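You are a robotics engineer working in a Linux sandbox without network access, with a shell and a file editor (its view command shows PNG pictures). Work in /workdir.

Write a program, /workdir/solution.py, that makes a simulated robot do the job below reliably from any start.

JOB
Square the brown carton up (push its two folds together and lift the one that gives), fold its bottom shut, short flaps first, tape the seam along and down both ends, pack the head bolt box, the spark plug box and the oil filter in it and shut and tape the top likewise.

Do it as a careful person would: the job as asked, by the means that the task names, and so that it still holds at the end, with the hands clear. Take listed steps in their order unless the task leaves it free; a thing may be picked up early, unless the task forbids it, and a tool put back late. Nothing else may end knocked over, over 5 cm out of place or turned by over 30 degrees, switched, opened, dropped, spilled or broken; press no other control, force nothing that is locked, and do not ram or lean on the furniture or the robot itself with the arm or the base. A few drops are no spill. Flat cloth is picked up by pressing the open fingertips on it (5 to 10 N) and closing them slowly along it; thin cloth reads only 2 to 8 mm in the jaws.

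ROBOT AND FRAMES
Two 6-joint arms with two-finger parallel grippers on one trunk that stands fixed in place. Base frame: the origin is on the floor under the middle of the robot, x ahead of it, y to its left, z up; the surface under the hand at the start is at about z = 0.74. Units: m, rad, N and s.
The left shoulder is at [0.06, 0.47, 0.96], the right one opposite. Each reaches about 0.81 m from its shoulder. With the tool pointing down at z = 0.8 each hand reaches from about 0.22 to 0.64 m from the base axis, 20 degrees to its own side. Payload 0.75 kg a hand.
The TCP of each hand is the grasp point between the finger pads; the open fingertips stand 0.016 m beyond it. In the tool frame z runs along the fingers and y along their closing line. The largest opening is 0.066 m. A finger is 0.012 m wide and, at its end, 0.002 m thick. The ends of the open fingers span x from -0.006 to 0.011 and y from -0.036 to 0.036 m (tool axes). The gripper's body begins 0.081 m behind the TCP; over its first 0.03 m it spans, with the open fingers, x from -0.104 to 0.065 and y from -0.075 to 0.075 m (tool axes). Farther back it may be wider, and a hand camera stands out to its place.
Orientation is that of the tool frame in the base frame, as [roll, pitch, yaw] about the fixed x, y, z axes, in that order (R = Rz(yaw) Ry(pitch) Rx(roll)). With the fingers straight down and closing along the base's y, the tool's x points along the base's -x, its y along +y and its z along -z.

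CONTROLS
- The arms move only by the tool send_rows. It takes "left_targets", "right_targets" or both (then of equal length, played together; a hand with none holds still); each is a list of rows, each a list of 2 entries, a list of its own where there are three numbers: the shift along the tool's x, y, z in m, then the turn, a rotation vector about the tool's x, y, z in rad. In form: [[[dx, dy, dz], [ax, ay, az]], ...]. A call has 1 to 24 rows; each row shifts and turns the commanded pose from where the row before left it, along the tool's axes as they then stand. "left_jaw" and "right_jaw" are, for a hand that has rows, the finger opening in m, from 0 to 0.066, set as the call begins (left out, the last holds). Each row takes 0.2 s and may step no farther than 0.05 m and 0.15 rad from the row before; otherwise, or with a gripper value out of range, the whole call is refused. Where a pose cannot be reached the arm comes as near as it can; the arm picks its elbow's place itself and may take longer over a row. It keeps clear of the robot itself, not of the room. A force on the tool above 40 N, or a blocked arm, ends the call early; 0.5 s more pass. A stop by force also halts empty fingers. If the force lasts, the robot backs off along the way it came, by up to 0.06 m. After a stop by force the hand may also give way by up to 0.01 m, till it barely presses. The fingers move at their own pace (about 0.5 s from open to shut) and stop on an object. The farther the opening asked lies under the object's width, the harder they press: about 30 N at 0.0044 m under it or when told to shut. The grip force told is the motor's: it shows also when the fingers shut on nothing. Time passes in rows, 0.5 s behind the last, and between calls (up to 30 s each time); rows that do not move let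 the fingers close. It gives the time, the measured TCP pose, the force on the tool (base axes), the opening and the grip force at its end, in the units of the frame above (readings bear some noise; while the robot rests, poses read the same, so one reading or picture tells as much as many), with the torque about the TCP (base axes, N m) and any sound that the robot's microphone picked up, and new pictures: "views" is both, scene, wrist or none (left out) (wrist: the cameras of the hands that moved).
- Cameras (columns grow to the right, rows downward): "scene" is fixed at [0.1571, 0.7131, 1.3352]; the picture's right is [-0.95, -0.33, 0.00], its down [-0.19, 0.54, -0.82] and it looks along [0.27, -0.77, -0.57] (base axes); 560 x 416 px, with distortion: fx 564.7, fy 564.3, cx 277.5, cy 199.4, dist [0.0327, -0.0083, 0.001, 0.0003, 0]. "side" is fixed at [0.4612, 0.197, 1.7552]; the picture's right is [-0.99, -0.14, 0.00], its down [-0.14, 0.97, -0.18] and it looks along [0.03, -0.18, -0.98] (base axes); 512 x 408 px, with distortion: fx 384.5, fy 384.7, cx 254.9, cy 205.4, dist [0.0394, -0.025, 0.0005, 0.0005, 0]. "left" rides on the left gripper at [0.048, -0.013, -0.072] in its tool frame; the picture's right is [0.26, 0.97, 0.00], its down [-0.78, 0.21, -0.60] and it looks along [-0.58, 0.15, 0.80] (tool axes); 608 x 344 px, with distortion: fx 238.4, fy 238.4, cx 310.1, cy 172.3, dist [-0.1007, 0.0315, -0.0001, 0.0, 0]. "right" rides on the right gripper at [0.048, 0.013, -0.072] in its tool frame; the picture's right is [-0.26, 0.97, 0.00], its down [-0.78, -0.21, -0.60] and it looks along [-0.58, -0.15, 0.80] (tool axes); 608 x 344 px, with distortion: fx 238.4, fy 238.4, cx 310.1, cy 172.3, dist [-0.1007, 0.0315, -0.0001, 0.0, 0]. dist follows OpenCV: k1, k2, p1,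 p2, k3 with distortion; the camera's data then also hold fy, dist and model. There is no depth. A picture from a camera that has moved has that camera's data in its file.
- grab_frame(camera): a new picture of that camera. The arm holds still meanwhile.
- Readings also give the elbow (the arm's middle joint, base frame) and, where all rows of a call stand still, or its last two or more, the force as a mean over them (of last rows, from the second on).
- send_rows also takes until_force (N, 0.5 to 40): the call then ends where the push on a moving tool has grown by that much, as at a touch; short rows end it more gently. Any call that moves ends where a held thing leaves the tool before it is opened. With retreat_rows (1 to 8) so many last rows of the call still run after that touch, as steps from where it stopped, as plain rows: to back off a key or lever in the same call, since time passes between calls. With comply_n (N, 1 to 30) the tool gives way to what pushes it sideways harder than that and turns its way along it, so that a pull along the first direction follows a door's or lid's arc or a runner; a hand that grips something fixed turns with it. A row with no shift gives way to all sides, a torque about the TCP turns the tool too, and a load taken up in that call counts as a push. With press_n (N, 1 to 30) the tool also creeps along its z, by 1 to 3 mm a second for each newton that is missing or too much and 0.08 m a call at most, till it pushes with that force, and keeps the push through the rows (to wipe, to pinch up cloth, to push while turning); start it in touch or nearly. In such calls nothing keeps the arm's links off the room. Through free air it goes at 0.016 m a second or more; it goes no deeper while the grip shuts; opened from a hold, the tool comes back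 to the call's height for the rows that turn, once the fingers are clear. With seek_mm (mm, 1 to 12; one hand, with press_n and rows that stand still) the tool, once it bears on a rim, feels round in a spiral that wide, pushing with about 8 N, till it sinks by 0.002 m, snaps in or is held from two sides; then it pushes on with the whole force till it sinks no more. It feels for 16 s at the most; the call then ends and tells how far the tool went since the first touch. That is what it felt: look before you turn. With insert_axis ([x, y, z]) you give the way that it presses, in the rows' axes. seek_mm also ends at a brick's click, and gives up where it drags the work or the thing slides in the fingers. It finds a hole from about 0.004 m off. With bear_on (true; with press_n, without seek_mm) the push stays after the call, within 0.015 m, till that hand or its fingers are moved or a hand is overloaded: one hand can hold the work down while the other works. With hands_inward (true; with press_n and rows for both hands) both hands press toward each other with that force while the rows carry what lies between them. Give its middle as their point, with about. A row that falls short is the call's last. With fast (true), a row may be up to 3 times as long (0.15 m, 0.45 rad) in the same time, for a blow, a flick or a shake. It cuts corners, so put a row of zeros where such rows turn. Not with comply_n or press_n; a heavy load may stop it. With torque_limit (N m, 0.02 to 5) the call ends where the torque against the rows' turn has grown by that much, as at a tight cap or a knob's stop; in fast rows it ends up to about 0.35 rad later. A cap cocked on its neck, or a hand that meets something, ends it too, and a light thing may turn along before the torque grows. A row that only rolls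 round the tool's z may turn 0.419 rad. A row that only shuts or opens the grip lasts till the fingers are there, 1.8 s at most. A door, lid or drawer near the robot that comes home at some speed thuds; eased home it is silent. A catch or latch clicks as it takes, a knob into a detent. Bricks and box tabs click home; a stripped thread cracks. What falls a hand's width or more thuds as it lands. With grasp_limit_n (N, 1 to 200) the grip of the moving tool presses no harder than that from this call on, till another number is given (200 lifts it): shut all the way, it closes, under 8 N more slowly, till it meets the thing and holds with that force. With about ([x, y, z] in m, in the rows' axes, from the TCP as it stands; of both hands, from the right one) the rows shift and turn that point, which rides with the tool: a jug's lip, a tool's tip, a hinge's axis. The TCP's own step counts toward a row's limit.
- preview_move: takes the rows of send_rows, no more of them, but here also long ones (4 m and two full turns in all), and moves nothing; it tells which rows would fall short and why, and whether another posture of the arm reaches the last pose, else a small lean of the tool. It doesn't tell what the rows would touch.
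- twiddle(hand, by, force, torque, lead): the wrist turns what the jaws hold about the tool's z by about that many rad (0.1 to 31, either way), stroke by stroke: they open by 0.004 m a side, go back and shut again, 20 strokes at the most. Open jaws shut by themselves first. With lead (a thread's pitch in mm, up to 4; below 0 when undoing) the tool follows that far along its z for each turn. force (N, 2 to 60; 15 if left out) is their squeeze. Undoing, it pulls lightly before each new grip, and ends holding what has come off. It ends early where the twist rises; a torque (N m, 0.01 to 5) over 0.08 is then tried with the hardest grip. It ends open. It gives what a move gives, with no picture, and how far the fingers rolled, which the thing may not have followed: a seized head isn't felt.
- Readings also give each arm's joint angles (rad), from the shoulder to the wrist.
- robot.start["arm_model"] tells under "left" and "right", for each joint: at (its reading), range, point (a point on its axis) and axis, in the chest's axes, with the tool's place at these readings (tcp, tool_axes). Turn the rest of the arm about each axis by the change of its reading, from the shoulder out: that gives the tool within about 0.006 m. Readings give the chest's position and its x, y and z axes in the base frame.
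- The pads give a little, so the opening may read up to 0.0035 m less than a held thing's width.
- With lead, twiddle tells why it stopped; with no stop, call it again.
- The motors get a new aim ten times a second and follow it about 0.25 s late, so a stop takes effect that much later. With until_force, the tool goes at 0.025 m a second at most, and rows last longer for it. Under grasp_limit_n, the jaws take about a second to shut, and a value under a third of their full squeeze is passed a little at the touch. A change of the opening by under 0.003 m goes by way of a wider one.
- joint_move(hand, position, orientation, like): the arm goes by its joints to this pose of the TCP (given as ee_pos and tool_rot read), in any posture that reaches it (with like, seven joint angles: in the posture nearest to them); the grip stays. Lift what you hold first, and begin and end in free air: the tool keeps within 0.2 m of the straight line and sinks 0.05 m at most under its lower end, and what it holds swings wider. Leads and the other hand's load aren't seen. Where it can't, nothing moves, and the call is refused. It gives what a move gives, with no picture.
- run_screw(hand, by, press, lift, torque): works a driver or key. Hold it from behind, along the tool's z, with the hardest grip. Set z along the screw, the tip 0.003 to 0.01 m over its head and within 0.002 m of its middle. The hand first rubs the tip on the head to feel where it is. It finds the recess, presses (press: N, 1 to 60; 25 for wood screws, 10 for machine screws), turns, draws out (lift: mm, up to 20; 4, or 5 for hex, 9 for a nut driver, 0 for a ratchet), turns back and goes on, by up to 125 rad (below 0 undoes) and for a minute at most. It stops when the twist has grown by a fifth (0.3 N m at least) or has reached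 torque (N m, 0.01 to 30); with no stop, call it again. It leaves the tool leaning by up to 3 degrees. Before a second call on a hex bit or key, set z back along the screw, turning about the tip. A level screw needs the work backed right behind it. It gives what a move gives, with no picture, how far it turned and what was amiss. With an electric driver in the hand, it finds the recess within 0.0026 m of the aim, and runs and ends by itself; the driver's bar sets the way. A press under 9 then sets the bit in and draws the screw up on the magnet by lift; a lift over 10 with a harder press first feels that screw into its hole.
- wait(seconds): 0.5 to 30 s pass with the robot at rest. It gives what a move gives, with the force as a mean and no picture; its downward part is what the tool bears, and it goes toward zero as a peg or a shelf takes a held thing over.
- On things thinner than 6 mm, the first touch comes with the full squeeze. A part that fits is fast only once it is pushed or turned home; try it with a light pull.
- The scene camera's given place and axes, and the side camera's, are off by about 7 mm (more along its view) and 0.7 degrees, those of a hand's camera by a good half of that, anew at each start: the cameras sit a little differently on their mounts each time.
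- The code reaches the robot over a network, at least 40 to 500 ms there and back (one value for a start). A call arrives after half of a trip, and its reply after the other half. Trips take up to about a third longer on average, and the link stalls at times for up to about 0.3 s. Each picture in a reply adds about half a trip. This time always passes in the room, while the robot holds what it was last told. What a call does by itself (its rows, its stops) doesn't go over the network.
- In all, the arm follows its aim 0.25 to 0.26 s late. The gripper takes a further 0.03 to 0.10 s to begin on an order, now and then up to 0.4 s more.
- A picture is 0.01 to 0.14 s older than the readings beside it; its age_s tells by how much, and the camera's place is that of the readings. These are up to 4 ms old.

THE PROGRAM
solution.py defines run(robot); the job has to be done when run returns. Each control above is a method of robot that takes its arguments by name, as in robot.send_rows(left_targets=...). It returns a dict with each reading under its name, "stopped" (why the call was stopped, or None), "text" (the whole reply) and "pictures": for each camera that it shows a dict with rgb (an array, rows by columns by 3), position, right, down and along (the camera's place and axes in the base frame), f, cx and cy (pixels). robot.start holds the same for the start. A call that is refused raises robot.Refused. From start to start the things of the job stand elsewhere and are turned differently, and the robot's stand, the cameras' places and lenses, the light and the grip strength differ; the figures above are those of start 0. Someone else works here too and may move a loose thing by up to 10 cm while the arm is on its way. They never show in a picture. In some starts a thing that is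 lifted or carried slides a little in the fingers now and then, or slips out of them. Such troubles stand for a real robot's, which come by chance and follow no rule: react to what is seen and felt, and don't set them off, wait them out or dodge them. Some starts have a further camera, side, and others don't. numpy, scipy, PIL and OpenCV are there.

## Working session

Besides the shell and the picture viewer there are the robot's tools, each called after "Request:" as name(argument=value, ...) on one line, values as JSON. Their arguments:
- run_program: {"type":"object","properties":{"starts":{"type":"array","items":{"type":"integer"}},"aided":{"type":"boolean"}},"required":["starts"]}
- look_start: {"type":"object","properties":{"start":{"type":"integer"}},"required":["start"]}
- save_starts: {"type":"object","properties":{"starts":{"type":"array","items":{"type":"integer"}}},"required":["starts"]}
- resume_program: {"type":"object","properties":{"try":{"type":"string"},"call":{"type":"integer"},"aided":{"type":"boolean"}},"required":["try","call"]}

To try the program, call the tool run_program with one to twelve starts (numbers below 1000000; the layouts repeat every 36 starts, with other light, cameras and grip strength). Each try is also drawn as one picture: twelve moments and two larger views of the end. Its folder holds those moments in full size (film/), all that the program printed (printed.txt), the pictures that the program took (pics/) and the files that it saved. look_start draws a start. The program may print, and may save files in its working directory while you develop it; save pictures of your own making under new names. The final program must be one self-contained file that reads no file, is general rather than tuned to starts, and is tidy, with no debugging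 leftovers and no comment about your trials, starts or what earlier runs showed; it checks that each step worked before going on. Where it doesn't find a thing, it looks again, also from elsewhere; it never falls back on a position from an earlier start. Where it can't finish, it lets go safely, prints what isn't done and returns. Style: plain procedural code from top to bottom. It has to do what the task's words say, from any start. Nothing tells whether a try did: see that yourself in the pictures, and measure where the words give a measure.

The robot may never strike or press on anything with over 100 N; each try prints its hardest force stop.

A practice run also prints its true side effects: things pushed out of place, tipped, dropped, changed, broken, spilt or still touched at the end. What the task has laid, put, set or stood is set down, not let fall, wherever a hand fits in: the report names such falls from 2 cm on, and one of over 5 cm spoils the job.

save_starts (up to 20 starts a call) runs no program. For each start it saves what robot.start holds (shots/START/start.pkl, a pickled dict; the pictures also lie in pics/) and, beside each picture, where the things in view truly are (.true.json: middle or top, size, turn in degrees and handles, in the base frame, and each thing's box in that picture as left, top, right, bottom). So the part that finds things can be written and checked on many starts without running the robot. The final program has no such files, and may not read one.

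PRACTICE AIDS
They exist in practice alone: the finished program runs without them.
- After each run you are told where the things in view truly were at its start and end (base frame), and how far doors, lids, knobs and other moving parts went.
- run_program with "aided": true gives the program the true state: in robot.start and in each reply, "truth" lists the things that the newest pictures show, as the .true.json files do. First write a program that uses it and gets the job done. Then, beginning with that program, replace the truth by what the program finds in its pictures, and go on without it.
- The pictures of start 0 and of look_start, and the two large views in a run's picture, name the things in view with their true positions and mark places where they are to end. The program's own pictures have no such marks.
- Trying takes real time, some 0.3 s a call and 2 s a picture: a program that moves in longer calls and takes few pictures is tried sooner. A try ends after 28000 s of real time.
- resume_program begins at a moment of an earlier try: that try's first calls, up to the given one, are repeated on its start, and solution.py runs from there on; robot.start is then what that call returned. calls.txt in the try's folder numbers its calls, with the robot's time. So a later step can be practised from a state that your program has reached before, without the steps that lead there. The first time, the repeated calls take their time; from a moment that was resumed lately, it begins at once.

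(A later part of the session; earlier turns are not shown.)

```bash
cd /workdir; cat src/c_vision.py src/d_things.py
```

```text
# ---------------------------------------------------------------- seeing
#
# A shape is a list of parts (colour, corners): prisms whose corners are two equal rings, one after the other.
# It is found by sliding it over the colour in the pictures and then fitting its outline to their edges.

CAMERA = {}


def take(name):
    """A new picture with its camera's data."""
    reply = ROBOT['reply']
    picture = ROBOT['robot'].grab_frame(camera=name)['pictures'][name]
    given = shift(picture['position'])
    given[:3, :3] = Rotation.from_matrix(np.column_stack([picture['right'], picture['down'], picture['along']])).as_matrix()
    camera = CAMERA.setdefault(name, {'correction': np.zeros(6), 'tints': []})
    view = {'name': name, 'rgb': picture['rgb'], 'mount': given, 'colours': {},
            'focus': vec(picture['f'], picture.get('fy', picture['f'])), 'centre': vec(picture['cx'], picture['cy']),
            'dist': np.array(picture.get('dist', np.zeros(5)), float)}
    if name in HANDS:
        view.update(q=motor_joints(name, reply), mount=inverse(read_pose(name, reply)) @ given)
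    pixels = picture['rgb'][::3, ::3].reshape(-1, 3) + 8.0
    tint = np.log(pixels / pixels[:, 1:2])
    pale = (pixels.min(1) > 110) & (pixels.max(1) < 261) & (np.abs(tint[:, 0] - 0.03) < 0.09) & (np.abs(tint[:, 2] + 0.1) < 0.13)
    if len(camera['tints']) < 7 and pale.sum() > 200:
        camera['tints'].append(np.median(tint[pale & (pixels[:, 1] >= np.median(pixels[pale, 1]))], axis=0))
    dbg_view(view)
    return view


def eye(view, offset=None, correction=None):
    """The pose of a view's camera, by the calibration in use or the one given."""
    name = view['name']
    correction = CAMERA[name]['correction'] if correction is None else correction
    T = view['mount'] @ twist(correction[:3], correction[3:])
    return forward(name, view['q'] + (ARM[name]['offset'] if offset is None else offset))[0] @ T if name in HANDS else T


def flatten(T, points):
    """Points as directions from a camera at T."""
    local = (points - origin(T)) @ T[:3, :3]
    return local[..., :2] / np.maximum(local[..., 2:], 0.01)


def distort(view, xy):
    k1, k2, p1, p2, k3 = view['dist']
    x, y = xy[..., 0], xy[..., 1]
    r2 = np.minimum(x * x + y * y, 4.0)
    bent = xy * (1 + r2 * (k1 + r2 * (k2 + r2 * k3)))[..., None]
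    bent += np.stack([2 * p1 * x * y + p2 * (r2 + 2 * x * x), p1 * (r2 + 2 * y * y) + 2 * p2 * x * y], -1)
    return bent * view['focus'] + view['centre']


def colour(view, name):
    """How much each pixel has of a colour, from 0 to about 1. 'robot' is what is dark and grey."""
    if name not in view['colours']:
        tints = CAMERA[view['name']]['tints'] or [vec(0.03, 0, -0.1)]
        rgb = (cv2.GaussianBlur(view['rgb'].astype(np.float32), (0, 0), 0.7) + 8) / np.exp(np.median(tints, axis=0)).astype(np.float32)
        r, g, b = np.moveaxis(rgb / np.percentile(rgb[::4, ::4, 1], 92), -1, 0)
        rg, gb = np.log(r / g), np.log(g / b)
        recipes = {
            'robot': lambda: (g < 0.5) & (np.abs(rg) + np.abs(gb) < 0.2 + 0.02 / g),
            'brown': lambda: np.minimum(rg / 0.15, gb / 0.21) * np.clip(g / 0.1 - 1, 0, 1),
            'print': lambda: np.minimum(rg / 0.07, gb / 0.07) * np.clip(g / 0.1 - 1, 0, 1),
            'tape': lambda: np.minimum((rg - 0.19) / 0.12, (gb - 0.27) / 0.15),
            'orange': lambda: (rg + gb - 0.5) / 0.4 * np.clip(rg / 0.15, 0, 1),
            'red': lambda: (rg - 1.2 * gb - 0.05) / 0.5,
            'yellow': lambda: (g - b) / 0.55 * np.clip((gb - 0.3) / 0.2, 0, 1) * np.clip((0.5 - rg) / 0.15, 0, 1),
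            'green': lambda: (g - r - 0.03) / 0.3 * np.clip((gb + 0.08) / 0.1, 0, 1),
            'blue': lambda: np.minimum((-rg - gb - 0.4) / 0.5, (-gb - 0.2) / 0.2),
            'white': lambda: np.minimum(np.minimum(r, g), b) / 1.2}
        view['colours'][name] = np.clip(recipes[name](), 0, 1).astype(np.float32)
    return view['colours'][name]


def sample(view, name, pixels, outside=0.0):
    return map_coordinates(colour(view, name), np.moveaxis(pixels[..., ::-1], -1, 0), order=1, cval=outside)


def seen_as(view, name, points):
    """How much of a colour shows at points, and whether they can be seen."""
    pixels = distort(view, flatten(eye(view), points))
    return sample(view, name, pixels), 1 - sample(view, 'robot', pixels, 1.0)


def block(T, half):
    return apply(T, np.array([[x, y, z] for z in (-1, 1) for x, y in ((-1, -1), (1, -1), (1, 1), (-1, 1))]) * half)


def drum(T, radii, heights):
    around = np.arange(0, 360, 18)
    return apply(T, np.vstack([np.column_stack([r * cos(around), r * sin(around), np.full(len(around), z)]) for r, z in zip(radii, heights)]))


def probes(shape):
    """Points (colour, places, weight) inside a shape's parts and round those that are flat."""
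    found = []
    for name in dict.fromkeys(name for name, _ in shape):
        inner, outer = [], []
        for corners in [corners for other, corners in shape if other == name]:
            rings = corners.reshape(2, -1, 3)
            flat = np.linalg.norm(rings[0, 0] - rings[1, 0]) < 1e-4
            if len(corners) == 8:
                rings = np.concatenate([rings + (np.roll(rings, -1, 1) - rings) * part for part in (0, 1 / 3, 2 / 3)], 1)
            rim = rings.reshape(-1, 3) if np.linalg.norm(rings[0, 0] - rings[1, 0]) > 0.01 else rings.mean(0)
            middle = corners.mean(0)
            inner += [middle + (rim - middle) * 0.87, middle + (rim[::2] - middle) * 0.45]
            if flat and name != 'white':
                outer.append(middle + (rim - middle) * 1.25)
        found.append((name, np.vstack(inner), 0.3 if name == 'white' else 1.0))
        if outer:
            found.append((name, np.vstack(outer), -0.7))
    return found


def match(points, poses, views):
    """How well the probe points agree with the pictures at each of a stack of poses."""
    total = np.zeros(len(poses))
    for name, places, weight in points:
        for view in views:
            value, visible = seen_as(view, name, apply(poses, places))
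            total += weight * (value * visible + 0.3 * (1 - visible) * (weight > 0)).mean(-1) / len(views)
    return total


def search(shape, views, guess, reach, yaws, step):
    """The place and turn on the table (x, y, yaw) near a guess at which a shape, given about the origin, matches best."""
    points = probes(shape)
    x, y = np.meshgrid(*[np.arange(-r, r + step / 2, step) + g for g, r in zip(guess, np.broadcast_to(reach, 2))])
    places = np.column_stack([x.ravel(), y.ravel()])
    if len(places) > 150:
        name, inside, _ = points[0]
        hub = [(name, inside.mean(0) + (inside[::4] - inside.mean(0)) * 0.3, 1)]
        likely = np.max([match(hub, lying(*places.T, guess[2] + yaw, 0), views) for yaw in yaws[::max(1, len(yaws) // 6)]], axis=0)
        places = places[np.argsort(-likely + np.linalg.norm(places - guess[:2], axis=1) * 0.05)[:150 + len(places) // 20]]
    tries = np.array([(x, y, guess[2] + yaw) for x, y in places for yaw in yaws])
    spacing = vec(step, step, np.ptp(yaws) / max(len(yaws) - 1, 1))
    for keep in (12, 6, 3, 1):
        marks = match(points, lying(*tries.T, 0), views) - 0.1 * np.linalg.norm(tries[:, :2] - guess[:2], axis=1)
        leaders = tries[np.argsort(-marks)[:keep]]
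        spacing = spacing / 2
        tries = (leaders[:, None] + np.array(list(product((-1, 0, 1), repeat=3))) * spacing).reshape(-1, 3)
    return leaders[0]


def outline(shape, view, T, reach):
    """Where the pictured edges lie near the outline of a shape.

    Gives the corner numbers and share along them of the outline's points that have an edge, the edges' pixels,
    and how many points could have had one.
    """
    flat = flatten(T, np.vstack([corners for _, corners in shape]))
    height, width = view['rgb'].shape[:2]
    pad = 150
    plain = flat * view['focus'] + view['centre'] + pad
    starts = np.cumsum([0] + [len(corners) for _, corners in shape])
    found, expected = [np.zeros((0, 5))], 0
    for name in dict.fromkeys(name for name, _ in shape):
        canvas = np.zeros((2 * (height + 2 * pad), 2 * (width + 2 * pad)), np.uint8)
        sides = []
        for (other, _), first, last in zip(shape, starts, starts[1:]):
            if other == name:
                hull = first + cv2.convexHull(plain[first:last].astype(np.float32), returnPoints=False)[:, 0]
                cv2.fillConvexPoly(canvas, np.clip(plain[hull] * 32, -4e5, 4e5).astype(np.int32), 1, shift=4)
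                for i, j in zip(hull, np.roll(hull, -1)):
                    length = np.linalg.norm(plain[j] - plain[i])
                    count = min(int(length / 5 + 0.6), 60)
                    sides += [(i, j, (k + 0.5) / count) for k in range(count)]
        if not sides:
            continue
        sides = np.array(sides)
        i, j, share = sides[:, 0].astype(int), sides[:, 1].astype(int), sides[:, 2:]
        corners = np.vstack([corners for _, corners in shape])
        here, ahead = [flatten(T, corners[i] + (corners[j] - corners[i]) * (share + more)) for more in (0, 0.01)]
        outward = unit(ahead - here + 1e-12)[:, ::-1] * vec(1, -1)
        beside = (here * view['focus'] + view['centre'] + pad)[:, None] + outward[:, None] * vec(1.2, 4)[:, None]
        rim = map_coordinates(canvas, 2 * np.moveaxis(beside[..., ::-1], -1, 0), order=0, cval=1).max(1) == 0
        steps = np.arange(-reach - 4, reach + 4.1, 0.5)
        lines = distort(view, here[rim, None] + outward[rim, None] * steps[:, None] / view['focus'])
        values = sample(view, name, lines)
        hidden = sample(view, 'robot', lines, 1.0) > 0.5
        drop = (values[:, 2:-14] + values[:, 4:-12] + values[:, 6:-10] - values[:, 10:-6] - values[:, 12:-4] - values[:, 14:-2]) / 3
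        k = np.argmax(drop * (1 - 0.4 * np.abs(steps[8:-8]) / reach), axis=1)
        rows = np.arange(len(k))[:, None]
        window = k[:, None] + np.arange(2, 16)
        fall = np.maximum(-np.diff(values[rows, window], axis=1), 0) ** 2 + 1e-9
        along = (fall * (steps[window[:, 1:]] - 0.25)).sum(1) / fall.sum(1)
        good = (drop[rows[:, 0], k] > (0.12 if name == 'white' else 0.2)) & ~hidden[rows, window[:, [0, 1, -2, -1]]].any(1)
        expected += (good | ~hidden[:, len(steps) // 2 - 8:len(steps) // 2 + 9].any(1)).sum()
        found.append(np.column_stack([sides[rim], distort(view, here[rim] + outward[rim] * along[:, None] / view['focus'])])[good])
    found = np.vstack(found)
    return found[:, 0].astype(int), found[:, 1].astype(int), found[:, 2:3], found[:, 3:], expected


def misses(shape, views, eyes, edges):
    """By how many pixels the edges found miss the shape's outline, view by view."""
    corners = np.vstack([corners for _, corners in shape])
    errors = []
    for view, T, (i, j, share, pixels, _) in zip(views, eyes, edges):
        here, ahead = [distort(view, flatten(T, corners[i] + (corners[j] - corners[i]) * (share + more))) for more in (0, 0.01)]
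        along, off = unit(ahead - here + 1e-9), pixels - here
        errors.append(off[:, 0] * along[:, 1] - off[:, 1] * along[:, 0])
    return errors


def fit(shape_of, views, guess, spread, reaches=(10, 6, 3, 3), eyes_of=None, start=None):
    """The figures near a guess whose shape fits the pictures best.

    Also gives their standard errors and the share of the visible outline that was met.
    """
    guess, spread = np.array(guess, float), np.array(spread, float)
    fixed = [eye(view) for view in views]
    eyes_of = eyes_of or (lambda figures: fixed)
    z = np.zeros(len(guess)) if start is None else (start - guess) / spread
    for reach in reaches:
        figures = guess + spread * z
        shape = shape_of(figures)
        edges = [outline(shape, view, T, reach) for view, T in zip(views, eyes_of(figures))]
        scale = max(reach / 4, 0.8)

        def residuals(z):
            error = np.concatenate(misses(shape_of(guess + spread * z), views, eyes_of(guess + spread * z), edges))
            return np.r_[np.sign(error) * np.sqrt(np.log1p((error / scale) ** 2)) * 0.7, z]

        solved = least_squares(residuals, z, max_nfev=8, ftol=1e-3)
        z = solved.x
    figures = guess + spread * z
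    met = (np.abs(np.concatenate(misses(shape_of(figures), views, eyes_of(figures), edges))) < 2).sum()
    doubt = spread * np.sqrt(np.diag(np.linalg.inv(solved.jac.T @ solved.jac)))
    dbg_fit(shape_of(figures), views, eyes_of(figures), edges)
    return figures, doubt, met / max(sum(edge[-1] for edge in edges), 25)


# ---------------------------------------------------------------- the things
#
# The carton's frame lies in the middle of its four walls: x runs along the seam, z toward the flaps that are uppermost.
# Its flaps are listed as those at -x, +x, -y and +y; their angles are 0 in line with the wall and 90 when shut.

LONG, SHORT, WALL, FLAP, CARD = 0.22, 0.15, 0.101, 0.0756, 0.004
END_WALL = LONG / 2 + CARD
SHORT_HINGE = vec(-0.112, 0, 0.047)
LONG_HINGE = vec(0, -0.077, 0.0505)
LID = 0.0525
UPRIGHT, SHUT = np.zeros(4), np.full(4, 90.0)

# A part's frame lies in the middle of its foot, with x along its length.
GOODS = {'head bolt box': ('green', vec(0.138, 0.04, 0.03)),
         'spark plug box': ('yellow', vec(0.09, 0.048, 0.026)),
         'oil filter': ('blue', vec(0.054, 0.054, 0.054))}
BOARD = vec(0.16, 0.27, 0.008)

# The gun's frame, as it lies: x from the handle to the head, z up from its side plate.
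GUN_HEIGHT = 0.029
GRIP = vec(-0.10, -0.017, 0)
ROLL = vec(0.036, 0.01, 0)
ROLLER = vec(0.1415, -0.05, 0)
ROLLER_RADIUS = 0.0125

# The leaflet's frame lies in the middle of its lower edge, with x pointing away from the reader.
LEAFLET = turn('y', -63) @ shift(0.1485, 0, 0)

# What is known so far: the things' places, and which steps are done.
JOB = {'done': []}


def carton_boxes(T, square=90, upper=UPRIGHT, lower=UPRIGHT):
    """The walls and flaps as boxes. `square` is the angle between the walls at the corner at -x, -y."""
    slant = vec(cos(square), sin(square), 0) * SHORT / 2
    walls = (shift(-LONG / 2, 0, 0) @ turn('z', square + 180), shift(LONG / 2, 0, 0) @ turn('z', square),
             shift(-slant), shift(slant) @ turn('z', 180))
    boxes = []
    for k, wall in enumerate(walls):
        length, hinge = (SHORT, SHORT_HINGE[2]) if k < 2 else (LONG, LONG_HINGE[2])
        middle = T @ wall @ shift(0, -CARD / 2, 0)
        boxes.append((middle, vec(length / 2, CARD / 2, hinge)))
        for way, angle in ((1, upper[k]), (-1, lower[k])):
            flap = middle @ shift(0, 0, way * hinge) @ turn('x', -way * angle) @ shift(0, 0, way * FLAP / 2)
            boxes.append((flap, vec(length / 2 - 0.0035, CARD / 2, FLAP / 2)))
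    return boxes


def carton_shape(*state):
    return [('brown', block(T, half)[[0, 1, 5, 4, 3, 2, 6, 7]]) for T, half in carton_boxes(*state)]


def on_its_side(x, y, yaw, square):
    """The carton's frame when it lies on the long wall whose middle is at x, y, with its bottom flaps at -y."""
    return lying(x, y, yaw) @ shift(SHORT / 2 * cos(square), 0, CARD + SHORT / 2 * sin(square)) @ turn('x', 90)


def tube_shape(figures):
    return carton_shape(on_its_side(*figures), figures[3])


def standing(x, y, yaw, lower):
    """The carton's frame when it stands on its lower flaps, whether they are open or shut."""
    return lying(x, y, yaw, TABLE + LID + (FLAP - CARD / 2) * cos(lower[2]))


def place_of(T):
    return vec(T[0, 3], T[1, 3], heading(axis(T, 0)))


def good_shape(name, T):
    """The can, or the printed top of a box."""
    paint, (length, width, height) = GOODS[name]
    if paint == 'blue':
        return [(paint, drum(T, (0.0255, 0.0255), (0, height - 0.005))), (paint, drum(T, (0.0255, 0.016), (height - 0.005, height - 0.001)))]
    return [(paint, block(T @ shift(0, 0.16 * width, height), vec(length / 2, 0.34 * width, 0))),
            ('white', block(T @ shift(0, -0.34 * width, height), vec(length / 2, 0.16 * width, 0)))]


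def gun_shape(T):
    return [('red', drum(T @ shift(ROLL), (0.0367, 0.0367), (0.026, 0.026))),
            ('red', block(T @ shift(-0.0875, -0.017, 0.001), vec(0.0635, 0.009, 0.014)))]


def leaflet_shape(T):
    """Its two rows of drawings."""
    return [('print', drum(T @ LEAFLET @ shift(up, across, 0), (0.038, 0.038), (0, 0)))
            for up in (-0.09, 0.042) for across in (-0.15, -0.05, 0.05, 0.15)]


def note_leaflet(T, width):
    OBSTACLES['leaflet'] = [(T @ LEAFLET @ shift(0, 0, -0.04), vec(0.155, width / 2, 0.045))]


def note_carton(T, square, upper, lower):
    JOB.update(carton=T, square=square, upper=np.array(upper, float), lower=np.array(lower, float))
    OBSTACLES['carton'] = carton_boxes(T, square, upper, lower)


def note_tube(figures):
    JOB['tube'] = np.array(figures, float)
    note_carton(on_its_side(*figures), figures[3], UPRIGHT, UPRIGHT)


def note_thing(name, T):
    JOB[name] = T
    if name == 'tape gun':
        OBSTACLES[name] = [(T @ shift(-0.09, -0.017, -0.007), vec(0.064, 0.012, 0.022)), (T @ shift(0.065, 0, 0), vec(0.089, 0.0625, 0.029))]
    else:
        OBSTACLES[name] = [(T @ shift(0, 0, GOODS[name][1][2] / 2), GOODS[name][1] / 2)]


def rim_points(boxes):
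    """Points along the edges of the thin boxes of a carton."""
    ring = np.array([(x, 0, z) for x in np.linspace(-1, 1, 7) for z in (-1, 0, 1) if abs(x) == 1 or z])
    return np.vstack([apply(T, ring * half) for T, half in boxes])


def clearance(points, moving):
    """How far points are from the things on the table, apart from those that are `moving`."""
    boxes = [box for name in OBSTACLES if name not in moving + ('table',) for box in OBSTACLES[name]]
    return distance(points, boxes).min()
```

```bash
cd /workdir; cat src/e_looking.py src/f_carton.py
```

```text
# ---------------------------------------------------------------- finding the things

AREA = {'left': vec(0.47, 0.17, 0), 'right': vec(0.47, -0.47, 0)}


def viewpoints(hand, target, span):
    """Joint angles at which a hand's camera sees a target from above, clear of its fingers."""
    R = pointing(*np.array(list(product(range(-150, 181, 30), (85, 68, 52, 38), range(0, 360, 45)))).T)
    sight, lens = np.moveaxis(apply(R, [(-0.40, 0.11 * SIDE[hand], 0.91), (0.048, -0.013 * SIDE[hand], -0.072)]), 1, 0)
    T = (shift(target - span * sight - lens) @ R)[sight[:, 2] < -0.6]
    q, margin = [np.concatenate(both) for both in zip(joints(hand, T, 1), joints(hand, T, -1))]
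    q = q[margin > 0.15]
    q = q[room(hand, q, WIDE, moving=(OTHER[hand],) * (not ARM[OTHER[hand]]['busy'])) > 0.04]
    return q if len(q) > 12 or span > 0.7 else viewpoints(hand, target, span + 0.05)


def look(hand, target, span, earlier=(), steep=0.5):
    """Takes a picture of a target from a handy place, unlike those of the earlier views and with nothing in between."""
    q = viewpoints(hand, target, span)
    lens = apply(forward(hand, q)[0], [(0.048, 0, -0.072)])[:, 0]
    sight = unit(target - lens)
    line = lens[:, None] + (target - lens)[:, None] * np.linspace(0, 0.85, 8)[:, None]
    cost = np.abs(q - ARM[hand]['q']).max(1) + 1.5 * (q[:, 4] * bend_of(hand) < 0) + 8 * steep * (1 + sight[:, 2])
    cost += 40 * np.maximum(0.08 - distance_to_arm(line, OTHER[hand]).min(1), 0)
    cost += 3 * (room(hand, q, WIDE) < 0.04)
    if 'carton' in JOB and distance(target, [(JOB['carton'], vec(LONG, SHORT, 0.25) / 2)]) > 0.01:
        cost += 100 * np.maximum(0.04 - distance(line, OBSTACLES['carton']).min(1), 0)
    for view in earlier:
        cost += 15 * np.maximum(sight @ unit(target - origin(eye(view))) - 0.75, 0)
    for k in np.argsort(cost)[:4]:
        try:
            travel(hand, q[k])
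            break
        except RuntimeError as trouble:
            print('Taking another viewpoint:', trouble)
    return take(hand)


def tour(hand, target):
    """Six pictures of a target, in postures as unlike as can be."""
    q = viewpoints(hand, target, 0.35)
    q = q[room(hand, q, WIDE) > 0.045]
    traits = np.column_stack([2 * q[:, :3], 0.6 * forward(hand, q)[0][:, :3, :3].reshape(-1, 9), 0.5 * np.sign(q[:, 4])])
    chosen = [np.abs(q - ARM[hand]['q']).sum(1).argmin()]
    while len(chosen) < 6:
        chosen.append(np.linalg.norm(traits[:, None] - traits[chosen], axis=-1).min(1).argmax())
    views = []
    while chosen:
        k = chosen.pop(np.abs(q[chosen] - ARM[hand]['q']).max(1).argmin())
        try:
            travel(hand, q[k])
        except RuntimeError as trouble:
            print('Leaving out a viewpoint:', trouble)
        views.append(take(hand))
    return views


def calibrate(views, place):
    """Fits the flat carton's place, the arms' joint offsets and the cameras' mounts to the views.

    Takes them into use, and says so, if the pictures agree with them.
    """
    names = HANDS + ('scene',)
    arm = [0.02, 0.02, 0.02, 0.04, 0.04, 0.06] + [0.004] * 3 + [0.007] * 3
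    spread = [0.03, 0.03, 5] + arm + arm + [0.001] * 6 + [0.007, 0.007] + [0.012] * 4

    def errors(figures):
        return dict(zip(names, figures[3:].reshape(3, 2, 6)))

    figures, _, share = fit(lambda figures: tube_shape([*figures[:3], 2]), views, np.r_[place, np.zeros(36)], spread, (30, 20, 12, 6, 3, 3),
                            lambda figures: [eye(view, *errors(figures)[view['name']]) for view in views])
    dbg('calibrated', figures[:3], share, figures[3:] * 1000)
    if share < 0.85:
        return False
    for name, (offset, correction) in errors(figures).items():
        CAMERA[name]['correction'] = correction
        if name in HANDS:
            ARM[name]['offset'] = offset
            take_bearings(name)
            ARM[name]['aim'] = where(name)
    note_tube([*figures[:3], 2])
    return True


def survey():
    """Finds the flat carton, calibrates on it, and finds the parts and the tape gun."""
    OBSTACLES['unknown things'] = [(shift(0.45, 0, TABLE), vec(0.3, 0.8, 0.07))]
    note_leaflet(lying(0.58, 0, 0), 3)
    middle = vec(0.43, -0.15, TABLE)
    views = []
    for _ in range(4):
        for hand in HANDS:
            park(hand)
        scene = take('scene')
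        for hand in HANDS:
            views.append(look(hand, middle, 0.45, views))
            park(hand)
        place = search(tube_shape((0, 0, 0, 2)), [scene] + views[-2:], vec(0.43, -0.12, -90), (0.2, 0.24), np.arange(-63, 64, 9), 0.02)
        taken = [scene]
        for hand in HANDS:
            taken += tour(hand, origin(on_its_side(*place, 2)))
            park(hand)
        if calibrate(taken, place):
            break
    else:
        raise RuntimeError('the flat carton was not found')
    beyond = vec(0.72, -0.15, 0)
    taken.append(look('right', beyond + 0.82 * EZ, 0.42, steep=0))
    leaflet = search(leaflet_shape(lying(0, 0, 0)), taken, beyond, (0.18, 0.24), np.arange(-21, 22, 7), 0.02)
    dbg_leaflet(leaflet, taken)
    note_leaflet(lying(*leaflet) @ shift(-0.01, 0, 0), 0.44)
    park('right')
    overview = [scene, look('left', AREA['left'] + TABLE * EZ, 0.42, steep=1)]
    for name in GOODS:
        overview = find_thing(name, 'left', overview)
    bolts, can = origin(JOB['head bolt box']), origin(JOB['oil filter'])
    board = lying(*((bolts + can) / 2)[:2], heading(can - bolts) + 90)
    OBSTACLES['board'] = [(board, BOARD * vec(0.5, 0.53, 1))]
    find_thing('tape gun', 'right', [scene, look('right', AREA['right'] + TABLE * EZ, 0.4, steep=1)])
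    del OBSTACLES['unknown things']
    JOB['near edge'] = min(block(T, half)[:, 0].min() for name in ('carton', 'board') for T, half in OBSTACLES[name])


def resting(name, x, y, yaw):
    """The frame of a part or of the gun when it lies at a place."""
    if name == 'tape gun':
        return lying(x, y, yaw, TABLE + GUN_HEIGHT)
    under = OBSTACLES.get('board', OBSTACLES['table']) + [(JOB['carton'], vec(LONG, SHORT, 0.3) / 2)]
    return lying(x, y, yaw, TABLE + BOARD[2] * (distance(vec(x, y, TABLE), under) < 0.005))


def thing_shape(name, T):
    return gun_shape(T) if name == 'tape gun' else good_shape(name, T)


def spot_thing(name, views, guess, reach):
    """Where a part or the gun best matches the views, and whether the newest of them show it surely."""
    yaws = np.zeros(1) if name == 'oil filter' else np.arange(-180, 180, 15)
    place = search(thing_shape(name, at(resting(name, *guess)[2, 3] * EZ, np.eye(4))), views, guess, reach, yaws, 0.012)
    height = resting(name, *place)[2, 3]
    place, doubt, share = fit(lambda place: thing_shape(name, lying(*place, height)), [view for view in views if view['name'] in HANDS][-2:],
                              place, (0.01, 0.01, 8), (8, 5, 3))
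    dbg_thing(name, place, doubt, share)
    return place, share > 0.6 and doubt[:2].max() < 0.0012 and (name == 'oil filter' or doubt[2] < 1.5)


def find_thing(name, hand, views=()):
    """Finds a part or the gun in the views at hand, or else by looking closer and all round. Gives the views."""
    views = list(views)
    known = name in JOB
    guess = place = place_of(JOB[name]) if known else AREA[hand]
    for corner in ((0, 0), (0, 0), (0, 0), (-1, -1), (0, 0), (1, 1), (0, 0), (-1, 1), (0, 0), (1, -1), (0, 0)):
        if views:
            place, sure = spot_thing(name, views[-3:], guess, 0.12 if known and len(views) < 3 else 0.28)
            if sure:
                note_thing(name, resting(name, *place))
                return views
        if any(corner):
            views.append(look(hand, vec(*(guess[:2] + 0.1 * vec(*corner)), TABLE), 0.42))
        else:
            views.append(look(hand, vec(*place[:2], TABLE + 0.03), 0.27, [view for view in views[-2:] if view['name'] == hand]))
    raise RuntimeError('the %s was not found' % name)


def find_carton(shape_of, guesses, spread):
    """The figures, beginning with x, y and yaw, of the carton's shape, starting from the likeliest of some guesses."""
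    views = []
    target = origin(JOB['carton']) + 0.02 * EZ
    for _ in range(4):
        for hand in HANDS:
            if not ARM[hand]['busy']:
                views.append(look(hand, target, 0.33, views[-3:], steep=0.15))
        latest = views[-2:] + [take('scene')]
        results = [fit(shape_of, latest, guesses[0], spread, (16, 8, 4, 3))]
        for guess in guesses:
            if max(share for _, _, share in results) < 0.85:
                place = search(shape_of(np.r_[0, 0, 0, guess[3:]]), latest, np.array(guess[:3]), 0.14, np.arange(-50, 51, 10), 0.02)
                results.append(fit(shape_of, latest, np.r_[place, guess[3:]], spread, (16, 8, 4, 3)))
        figures, doubt, share = max(results, key=lambda result: result[2])
        dbg_carton(figures, doubt, share, len(results))
        if share > 0.7 and doubt[:2].max() < 0.002:
            return figures
        target[:2] = figures[:2]
    raise RuntimeError('the carton was not found as it should be')


def find_tube():
    x, y, yaw, square = JOB['tube']
    guesses = [(x, y, yaw, angle) for angle in (square, 2, 30, 55, 80)]
    note_tube(find_carton(tube_shape, guesses, (0.02, 0.02, 6, 15)))


def find_standing():
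    lower = JOB['lower']

    def state(figures):
        return standing(*figures[:3], lower), figures[3], figures[4:], lower

    guess = np.r_[place_of(JOB['carton']), JOB['square'], JOB['upper']]
    note_carton(*state(find_carton(lambda figures: carton_shape(*state(figures)), [guess], [0.02, 0.02, 6, 5] + [12] * 4)))


def check_carton(*cameras):
    """Takes a last look from where the hands are, and objects if the carton has been moved."""
    views = [take(name) for name in cameras + ('scene',)]
    known = place_of(JOB['carton'])
    about_origin = inverse(lying(*known, 0)) @ JOB['carton']

    def shape_of(place):
        return carton_shape(lying(*place, 0) @ about_origin, JOB['square'], JOB['upper'], JOB['lower'])

    place, _, share = fit(shape_of, views, known, (0.01, 0.01, 4), (14, 6, 4))
    if share < 0.5:
        place = search(shape_of((0, 0, 0)), views, known, 0.12, np.arange(-30, 31, 10), 0.02)
        place, _, share = fit(shape_of, views, place, (0.02, 0.02, 6), (16, 8, 4))
    dbg_check(place - known, share)
    if share > 0.5 and (np.linalg.norm(place[:2] - known[:2]) > 0.007 or abs(place[2] - known[2]) > 4):
        note_carton(lying(*place, 0) @ about_origin, JOB['square'], JOB['upper'], JOB['lower'])
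        raise RuntimeError('the carton has been moved')


# ---------------------------------------------------------------- squaring the carton up

# The angles through which the carton opens, and how far each hand is sent past its fold. Only a flat carton needs force.
OPENING = vec(2, 2, 3, 8, 14, 21, 30, 39, 48, 57, 66, 75, 85)
SQUEEZE = {'left': vec(5, 14, 14, 14, 13, 13, 12, 11, 9, 6, 4, 3, 3) / 1000, 'right': vec(6, 12, 28, 28, 25, 21, 16, 13, 9, 6, 4, 3, 3) / 1000}


def opening_stages(tube, share):
    """The angles through which the lying carton opens, and its lower wall's frame as the left hand slides it along."""
    angles = np.maximum(OPENING, tube[3])
    return angles, lying(*tube[:3]) @ shift(share * SHORT * (cos(tube[3]) - cos(angles)), 0, 0)


def left_fold_way(tube, share, slant, dip, spin):
    """The shut fingers lie on the table like a chisel and push the left fold."""
    angles, frames = opening_stages(tube, share)
    past = np.r_[-0.02, -0.014, -0.012, SQUEEZE['left'] if tube[3] < 12 else np.full(13, 0.003)] - 0.002 - 0.006 * abs(sin(slant))
    heights = np.r_[0.07, 0.022, 0.008, np.interp(angles, (16, 35), (0, 0.003))]
    dips = np.interp(np.r_[0, 0, 0, angles], (45, 85), (dip, min(dip, 45)))
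    return fingertip(frames[[0, 0, 0, *range(13)]] @ shift(past - LONG / 2, 0, heights) @ pointing(slant, dips, spin))


def upper_fold(angles):
    return np.stack([LONG / 2 + SHORT * cos(angles), 0 * angles, CARD + SHORT * sin(angles)], -1)


def right_fold_way(tube, share, spin):
    """The outer of the open fingers lifts the right fold; then the inner one bears on the top and bends it over."""
    angles, frames = opening_stages(tube, share)
    stages = np.r_[[angles[0]] * 3, angles]
    past = np.r_[-0.018, -0.014, -0.012, SQUEEZE['right'] if tube[3] < 12 else np.full(13, 0.003)]
    drop = 0.0014 + 0.009 * sin(stages) - np.r_[0.07, 0.016, np.zeros(14)]
    outer = -np.sign(spin)
    lift = fingertip(frames[[0, 0, 0, *range(13)]] @ shift(upper_fold(stages)) @ shift(-past, 0, -drop) @ pointing(180, 70, spin), outer, WIDE)
    over = np.arange(85, 151, 5)
    dips = np.minimum(78 + (over - 85) / 3, 88)
    bend = fingertip(frames[-1] @ shift(upper_fold(over) + vec(-0.0625, 0, 0.001)) @ pointing(180, dips, spin), -outer, WIDE)
    return np.concatenate([lift, bend])


def plan_opening(tube):
    """Plans for opening the carton where it lies, and their mark, which also covers standing it up."""
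    top = (-np.inf, None)
    for share in (0.7, 0.45, 0.9, 0.2):
        right = best('right', lambda spin: right_fold_way(tube, share, spin), [(0, 90), (0, -90)], WIDE, ('table',), ('carton',))
        frame = opening_stages(tube, share)[1][-1]
        opened = [*place_of(frame), 80]
        swept = np.vstack([rim_points(carton_boxes(on_its_side(*place_of(frame), angle), angle)) for angle in (85, 135)])
        mark = min(right['mark'], clearance(swept, ('carton',)) / 0.015)
        if mark > top[0]:
            options = [(abs(slant) / 150 + (64 - dip) / 40, slant, dip, spin) for slant in (0, 15, 30, -15) for dip in (64, 58, 50) for spin in (90, -90)]
            left = best('left', lambda *choice: left_fold_way(tube, share, *choice), options, 0, ('table',), ('carton',))
            mark = min(mark, left['mark'])
            if mark > top[0]:
                mark = min(mark, worst(plan_standing(opened)[0]))
                top = max(top, (mark, {'left': left, 'right': right}, opened), key=lambda option: option[0])
        if top[0] > 0.7:
            break
    return top


def edge_way(hand, places, across, slant, dip, spin):
    """The shut fingers hold the left or the right edge of the flat carton while it slides through its places."""
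    frames = lying(*places[[0, 0, 0, *range(len(places)), -1, -1]].T)
    gaps = np.r_[0.014, 0.013, 0.012, np.full(len(places), -0.003), 0.008, 0.012] - 0.003 * (abs(across) > WALL / 2)
    heights = np.r_[0.09, 0.025, 0.01, np.zeros(len(places)), 0.003, 0.08]
    return fingertip(frames @ shift(SHORT / 2, across, heights) @ turn('z', 90 - 90 * SIDE[hand])
                     @ shift(-(LONG + SHORT) / 2 - gaps, 0, 0) @ pointing(slant, dip, spin))


def plan_sliding(places):
    options = [(abs(across) + abs(slant) / 400 + abs(dip - 72) / 300, across, slant, dip, spin)
               for across in (0, -0.04, 0.04, -0.08, 0.08, -0.11, 0.11) for slant in (0, 35, -35) for dip in (72, 88, 55) for spin in (90, -90)]
    return {hand: best(hand, lambda *choice: edge_way(hand, places, *choice), options, 0, ('table',), ('carton',)) for hand in HANDS}


def plan_new_place(mark):
    """Plans for sliding the flat carton to a place with more room and reach to open it, and that place."""
    here = JOB['tube'][:3]
    outline_points = rim_points(carton_boxes(on_its_side(0, 0, 0, 2), 2))
    tightest = min(clearance(apply(lying(*here, 0), outline_points), ('carton',)), 0.01) - 0.002
    places = np.array(list(product(np.arange(JOB['near edge'] + 0.045, 0.48, 0.02), np.arange(-0.26, 0.03, 0.02), range(-102, -60, 8))))
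    costs = (4 * np.linalg.norm(places[:, :2] - vec(0.38, -0.07), axis=1) + np.linalg.norm(places[:, :2] - here[:2], axis=1)
             + np.abs(places[:, 2] + 86) / 150 + 4 * np.maximum(JOB['near edge'] + 0.09 - places[:, 0], 0))
    top, chosen, tried = mark + 0.1, (None, None), 0
    for place in places[np.argsort(costs)]:
        if top > 0.7 - tried / 200 or tried > 80:
            break
        path = np.linspace(here, place, 5)
        swept = apply(lying(*path.T, 0), outline_points)
        if clearance(swept[-1], ('carton',)) > 0.012 and clearance(swept, ('carton',)) > tightest:
            mark, tried = plan_opening([*place, 2])[0], tried + 1
            if mark > top:
                plans = plan_sliding(path)
                if min(mark, 3 * worst(plans)) > top:
                    top, chosen = min(mark, 3 * worst(plans)), (plans, place)
    dbg('drag', here, top, chosen[1])
    return chosen


def feel_table(plans, above):
    """Lowers the hands beside the flat carton. Gives their ways, fitted so that they meet it so far above the table."""
    approach(plans)
    glide(part_of(plans, 1, 2), 0.02)
    check_carton(*HANDS)
    glide(part_of(plans, 2, 3), 0.01)
    met = feel({hand: -EZ for hand in HANDS}, 0.022, 0.002)
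    if len(met) < 2:
        raise RuntimeError('the table was not felt')
    return {hand: shift((origin(met[hand]) - origin(way[3]) + above[hand])[2] * EZ) @ way for hand, way in part_of(plans, 0).items()}


def slide(plans, place):
    ways = feel_table(plans, {'left': 0.0005, 'right': 0.004})
    press({hand: [at(origin(way[2]) * vec(1, 1, 0) + origin(way[3]) * EZ, way[2]), way[3]] for hand, way in ways.items()}, 0.004)
    press({hand: way[4:-2] for hand, way in ways.items()}, 0.012)
    press({hand: way[-2:] for hand, way in ways.items()}, 0.015)
    note_tube([*place, 2])


def break_open(plans, along):
    """Pushes the folds of the flat carton together and lifts the right one, which gives only if pushed at its very middle."""
    ways = feel_table(plans, {'left': -0.0005, 'right': 0.0085})
    wanted = origin(ways['right'][3])[2]
    for more in (0, 0.001, -0.001, 0.0018, 0):
        for _ in range(4):
            press({hand: [shift(0.003 * EZ) @ way[2]] for hand, way in ways.items()})
            glide({hand: way[2:3] if hand == 'right' else [shift(0, 0, -0.006) @ way[2]] for hand, way in ways.items()})
            press({hand: way[3:4] for hand, way in ways.items()}, 0.003)
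            astray = origin(where('right'))[2] - wanted - more
            dbg('tip height', astray + more + 0.0085)
            if abs(astray) < 0.0008:
                break
            ways['right'] = shift(-0.7 * astray * EZ) @ ways['right']
        press({hand: way[4:8] for hand, way in ways.items()}, 0.005)
        force = (lag('left') - lag('right')) @ along
        dbg_truth('squeezed %.0f' % (force * 1000))
        if force < 0.012:
            raise RuntimeError('a finger slipped off its fold')
        press({hand: way[8:10] for hand, way in ways.items()}, 0.008)
        dbg_truth('lifted %.0f' % ((lag('left') - lag('right')) @ along * 1000))
        if (lag('left') - lag('right')) @ along < force - 0.004:
            return ways
        press({hand: way[3:4] for hand, way in ways.items()}, 0.012)
    raise RuntimeError('neither fold gave')


def open_carton(plans, opened):
    """Opens the lying carton, and bends its walls past square so that they stay open."""
    along = axis(JOB['carton'], 0)
    if JOB['square'] < 12:
        press({hand: way[10:16] for hand, way in break_open(plans, along).items()}, 0.012)
    else:
        approach(plans)
        press(part_of(plans, 1, 16), 0.012)
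    dbg_truth('square')
    note_tube([*opened[:3], 85])
    bend = plans['right']['way'][16:]
    press({'right': bend[:1]}, 0.005)
    if not feel({'right': -EZ}, 0.024):
        raise RuntimeError('the carton has not opened')
    lowered = shift(origin(aim('right')) - origin(bend[0]))
    glide({'left': [aim('left', -0.03 * along), aim('left', 0.16 * EZ - 0.1 * along)]})
    press({'right': lowered @ bend[1:]}, 0.015)
    dbg_truth('bent')
    wait(20)
    press({'right': lowered @ bend[-2:1:-1]}, 0.015)
    glide({'right': [aim('right', 0.04 * EZ)]})
    note_tube(opened)


def square_up():
    for _ in range(4):
        if JOB['square'] > 65:
            return
        mark, plans, opened = plan_opening(JOB['tube'])
        dbg('opening', JOB['tube'], mark)
        sliding, place = plan_new_place(mark) if mark < 0.5 and JOB['square'] < 12 else (None, None)
        if sliding:
            slide(sliding, place)
        else:
            open_carton(plans, opened)
        withdraw(*HANDS)
        find_tube()
    if JOB['square'] <= 65:
        raise RuntimeError('the carton has not stayed open')


# ---------------------------------------------------------------- carrying the carton between the hands

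def end_wall_way(hand, poses, facing, tilts, spin):
    """The open fingertips press on an end wall while the carton goes through its poses.

    They lie across the wall, turned by `facing`, and the hand leans by `tilts` about the line between them.
    """
    order = [0, 0, 0, *range(len(poses)), -1, -1]
    tilts = np.broadcast_to(tilts, len(poses))[order]
    gaps = np.r_[0.035, 0.022, 0.006, np.full(len(poses), -0.009), 0.02, 0.035] + 0.006 * np.abs(sin(tilts))
    raised = shift(0, 0, np.r_[0.07, np.zeros(len(poses) + 3), 0.05])
    return fingertip(raised @ poses[order] @ turn('x', facing) @ turn('z', 90 - 90 * SIDE[hand]) @ shift(-END_WALL - gaps, 0, 0) @ pointing(0, tilts, spin))


def plan_carry(poses, facing, tilt_options):
    plans = {}
    for hand in HANDS:
        options = [(cost + spin / 1800, tilts, spin) for cost, tilts in tilt_options for spin in (0, 180)]
        plans[hand] = best(hand, lambda *choice: end_wall_way(hand, poses, facing, *choice), options, WIDE, (), ('carton',))
    return plans


def carry(plans):
    approach(plans)
    glide(part_of(plans, 1, 2), 0.02)
    check_carton(*HANDS)
    glide(part_of(plans, 2, 3), 0.01)
    press(part_of(plans, 3, 4), 0.004)
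    across = unit(origin(aim('right')) - origin(aim('left')))
    dbg('gripped', lag('left') @ across, -lag('right') @ across)
    if (lag('left') - lag('right')) @ across < 0.007:
        raise RuntimeError('the carton is not between the hands')
    press(part_of(plans, 4, -3), 0.02)
    dbg_truth('carried')
    press(part_of(plans, -3, -2), 0.008)
    press(part_of(plans, -2, -1), 0.005)
    glide(part_of(plans, -1))


def plan_standing(tube):
    """Plans for rolling the opened carton onto its top flaps, and the pose that it ends in."""
    start = on_its_side(*tube[:3], 90) @ shift(SHORT / 2 * cos(tube[3]), 0, 0)
    x, y, yaw = place_of(start)
    end = standing(max(x, JOB['near edge'] + 0.06), y, yaw, UPRIGHT)
    rolls = np.arange(90, -1, -15)
    rolling = lying(np.linspace(x, end[0, 3], 7), y, yaw, TABLE + 0.165) @ turn('x', rolls)
    poses = np.concatenate([[start], rolling, [shift(0, 0, 0.012) @ end, shift(0, 0, -0.001) @ end]]) @ shift(0, 0.021, 0)
    rolled = np.r_[0, np.linspace(0, 1, 7), 1, 1]
    tilt_options = [(abs(first - 30) / 300 + abs(last - 22) / 300, first + (last - first) * rolled) for first in (20, 35, 48) for last in (10, 22, 35)]
    return plan_carry(poses, -45, tilt_options), end


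def stand_up():
    plans, end = plan_standing(JOB['tube'])
    carry(plans)
    note_carton(end, 85, UPRIGHT, UPRIGHT)
```

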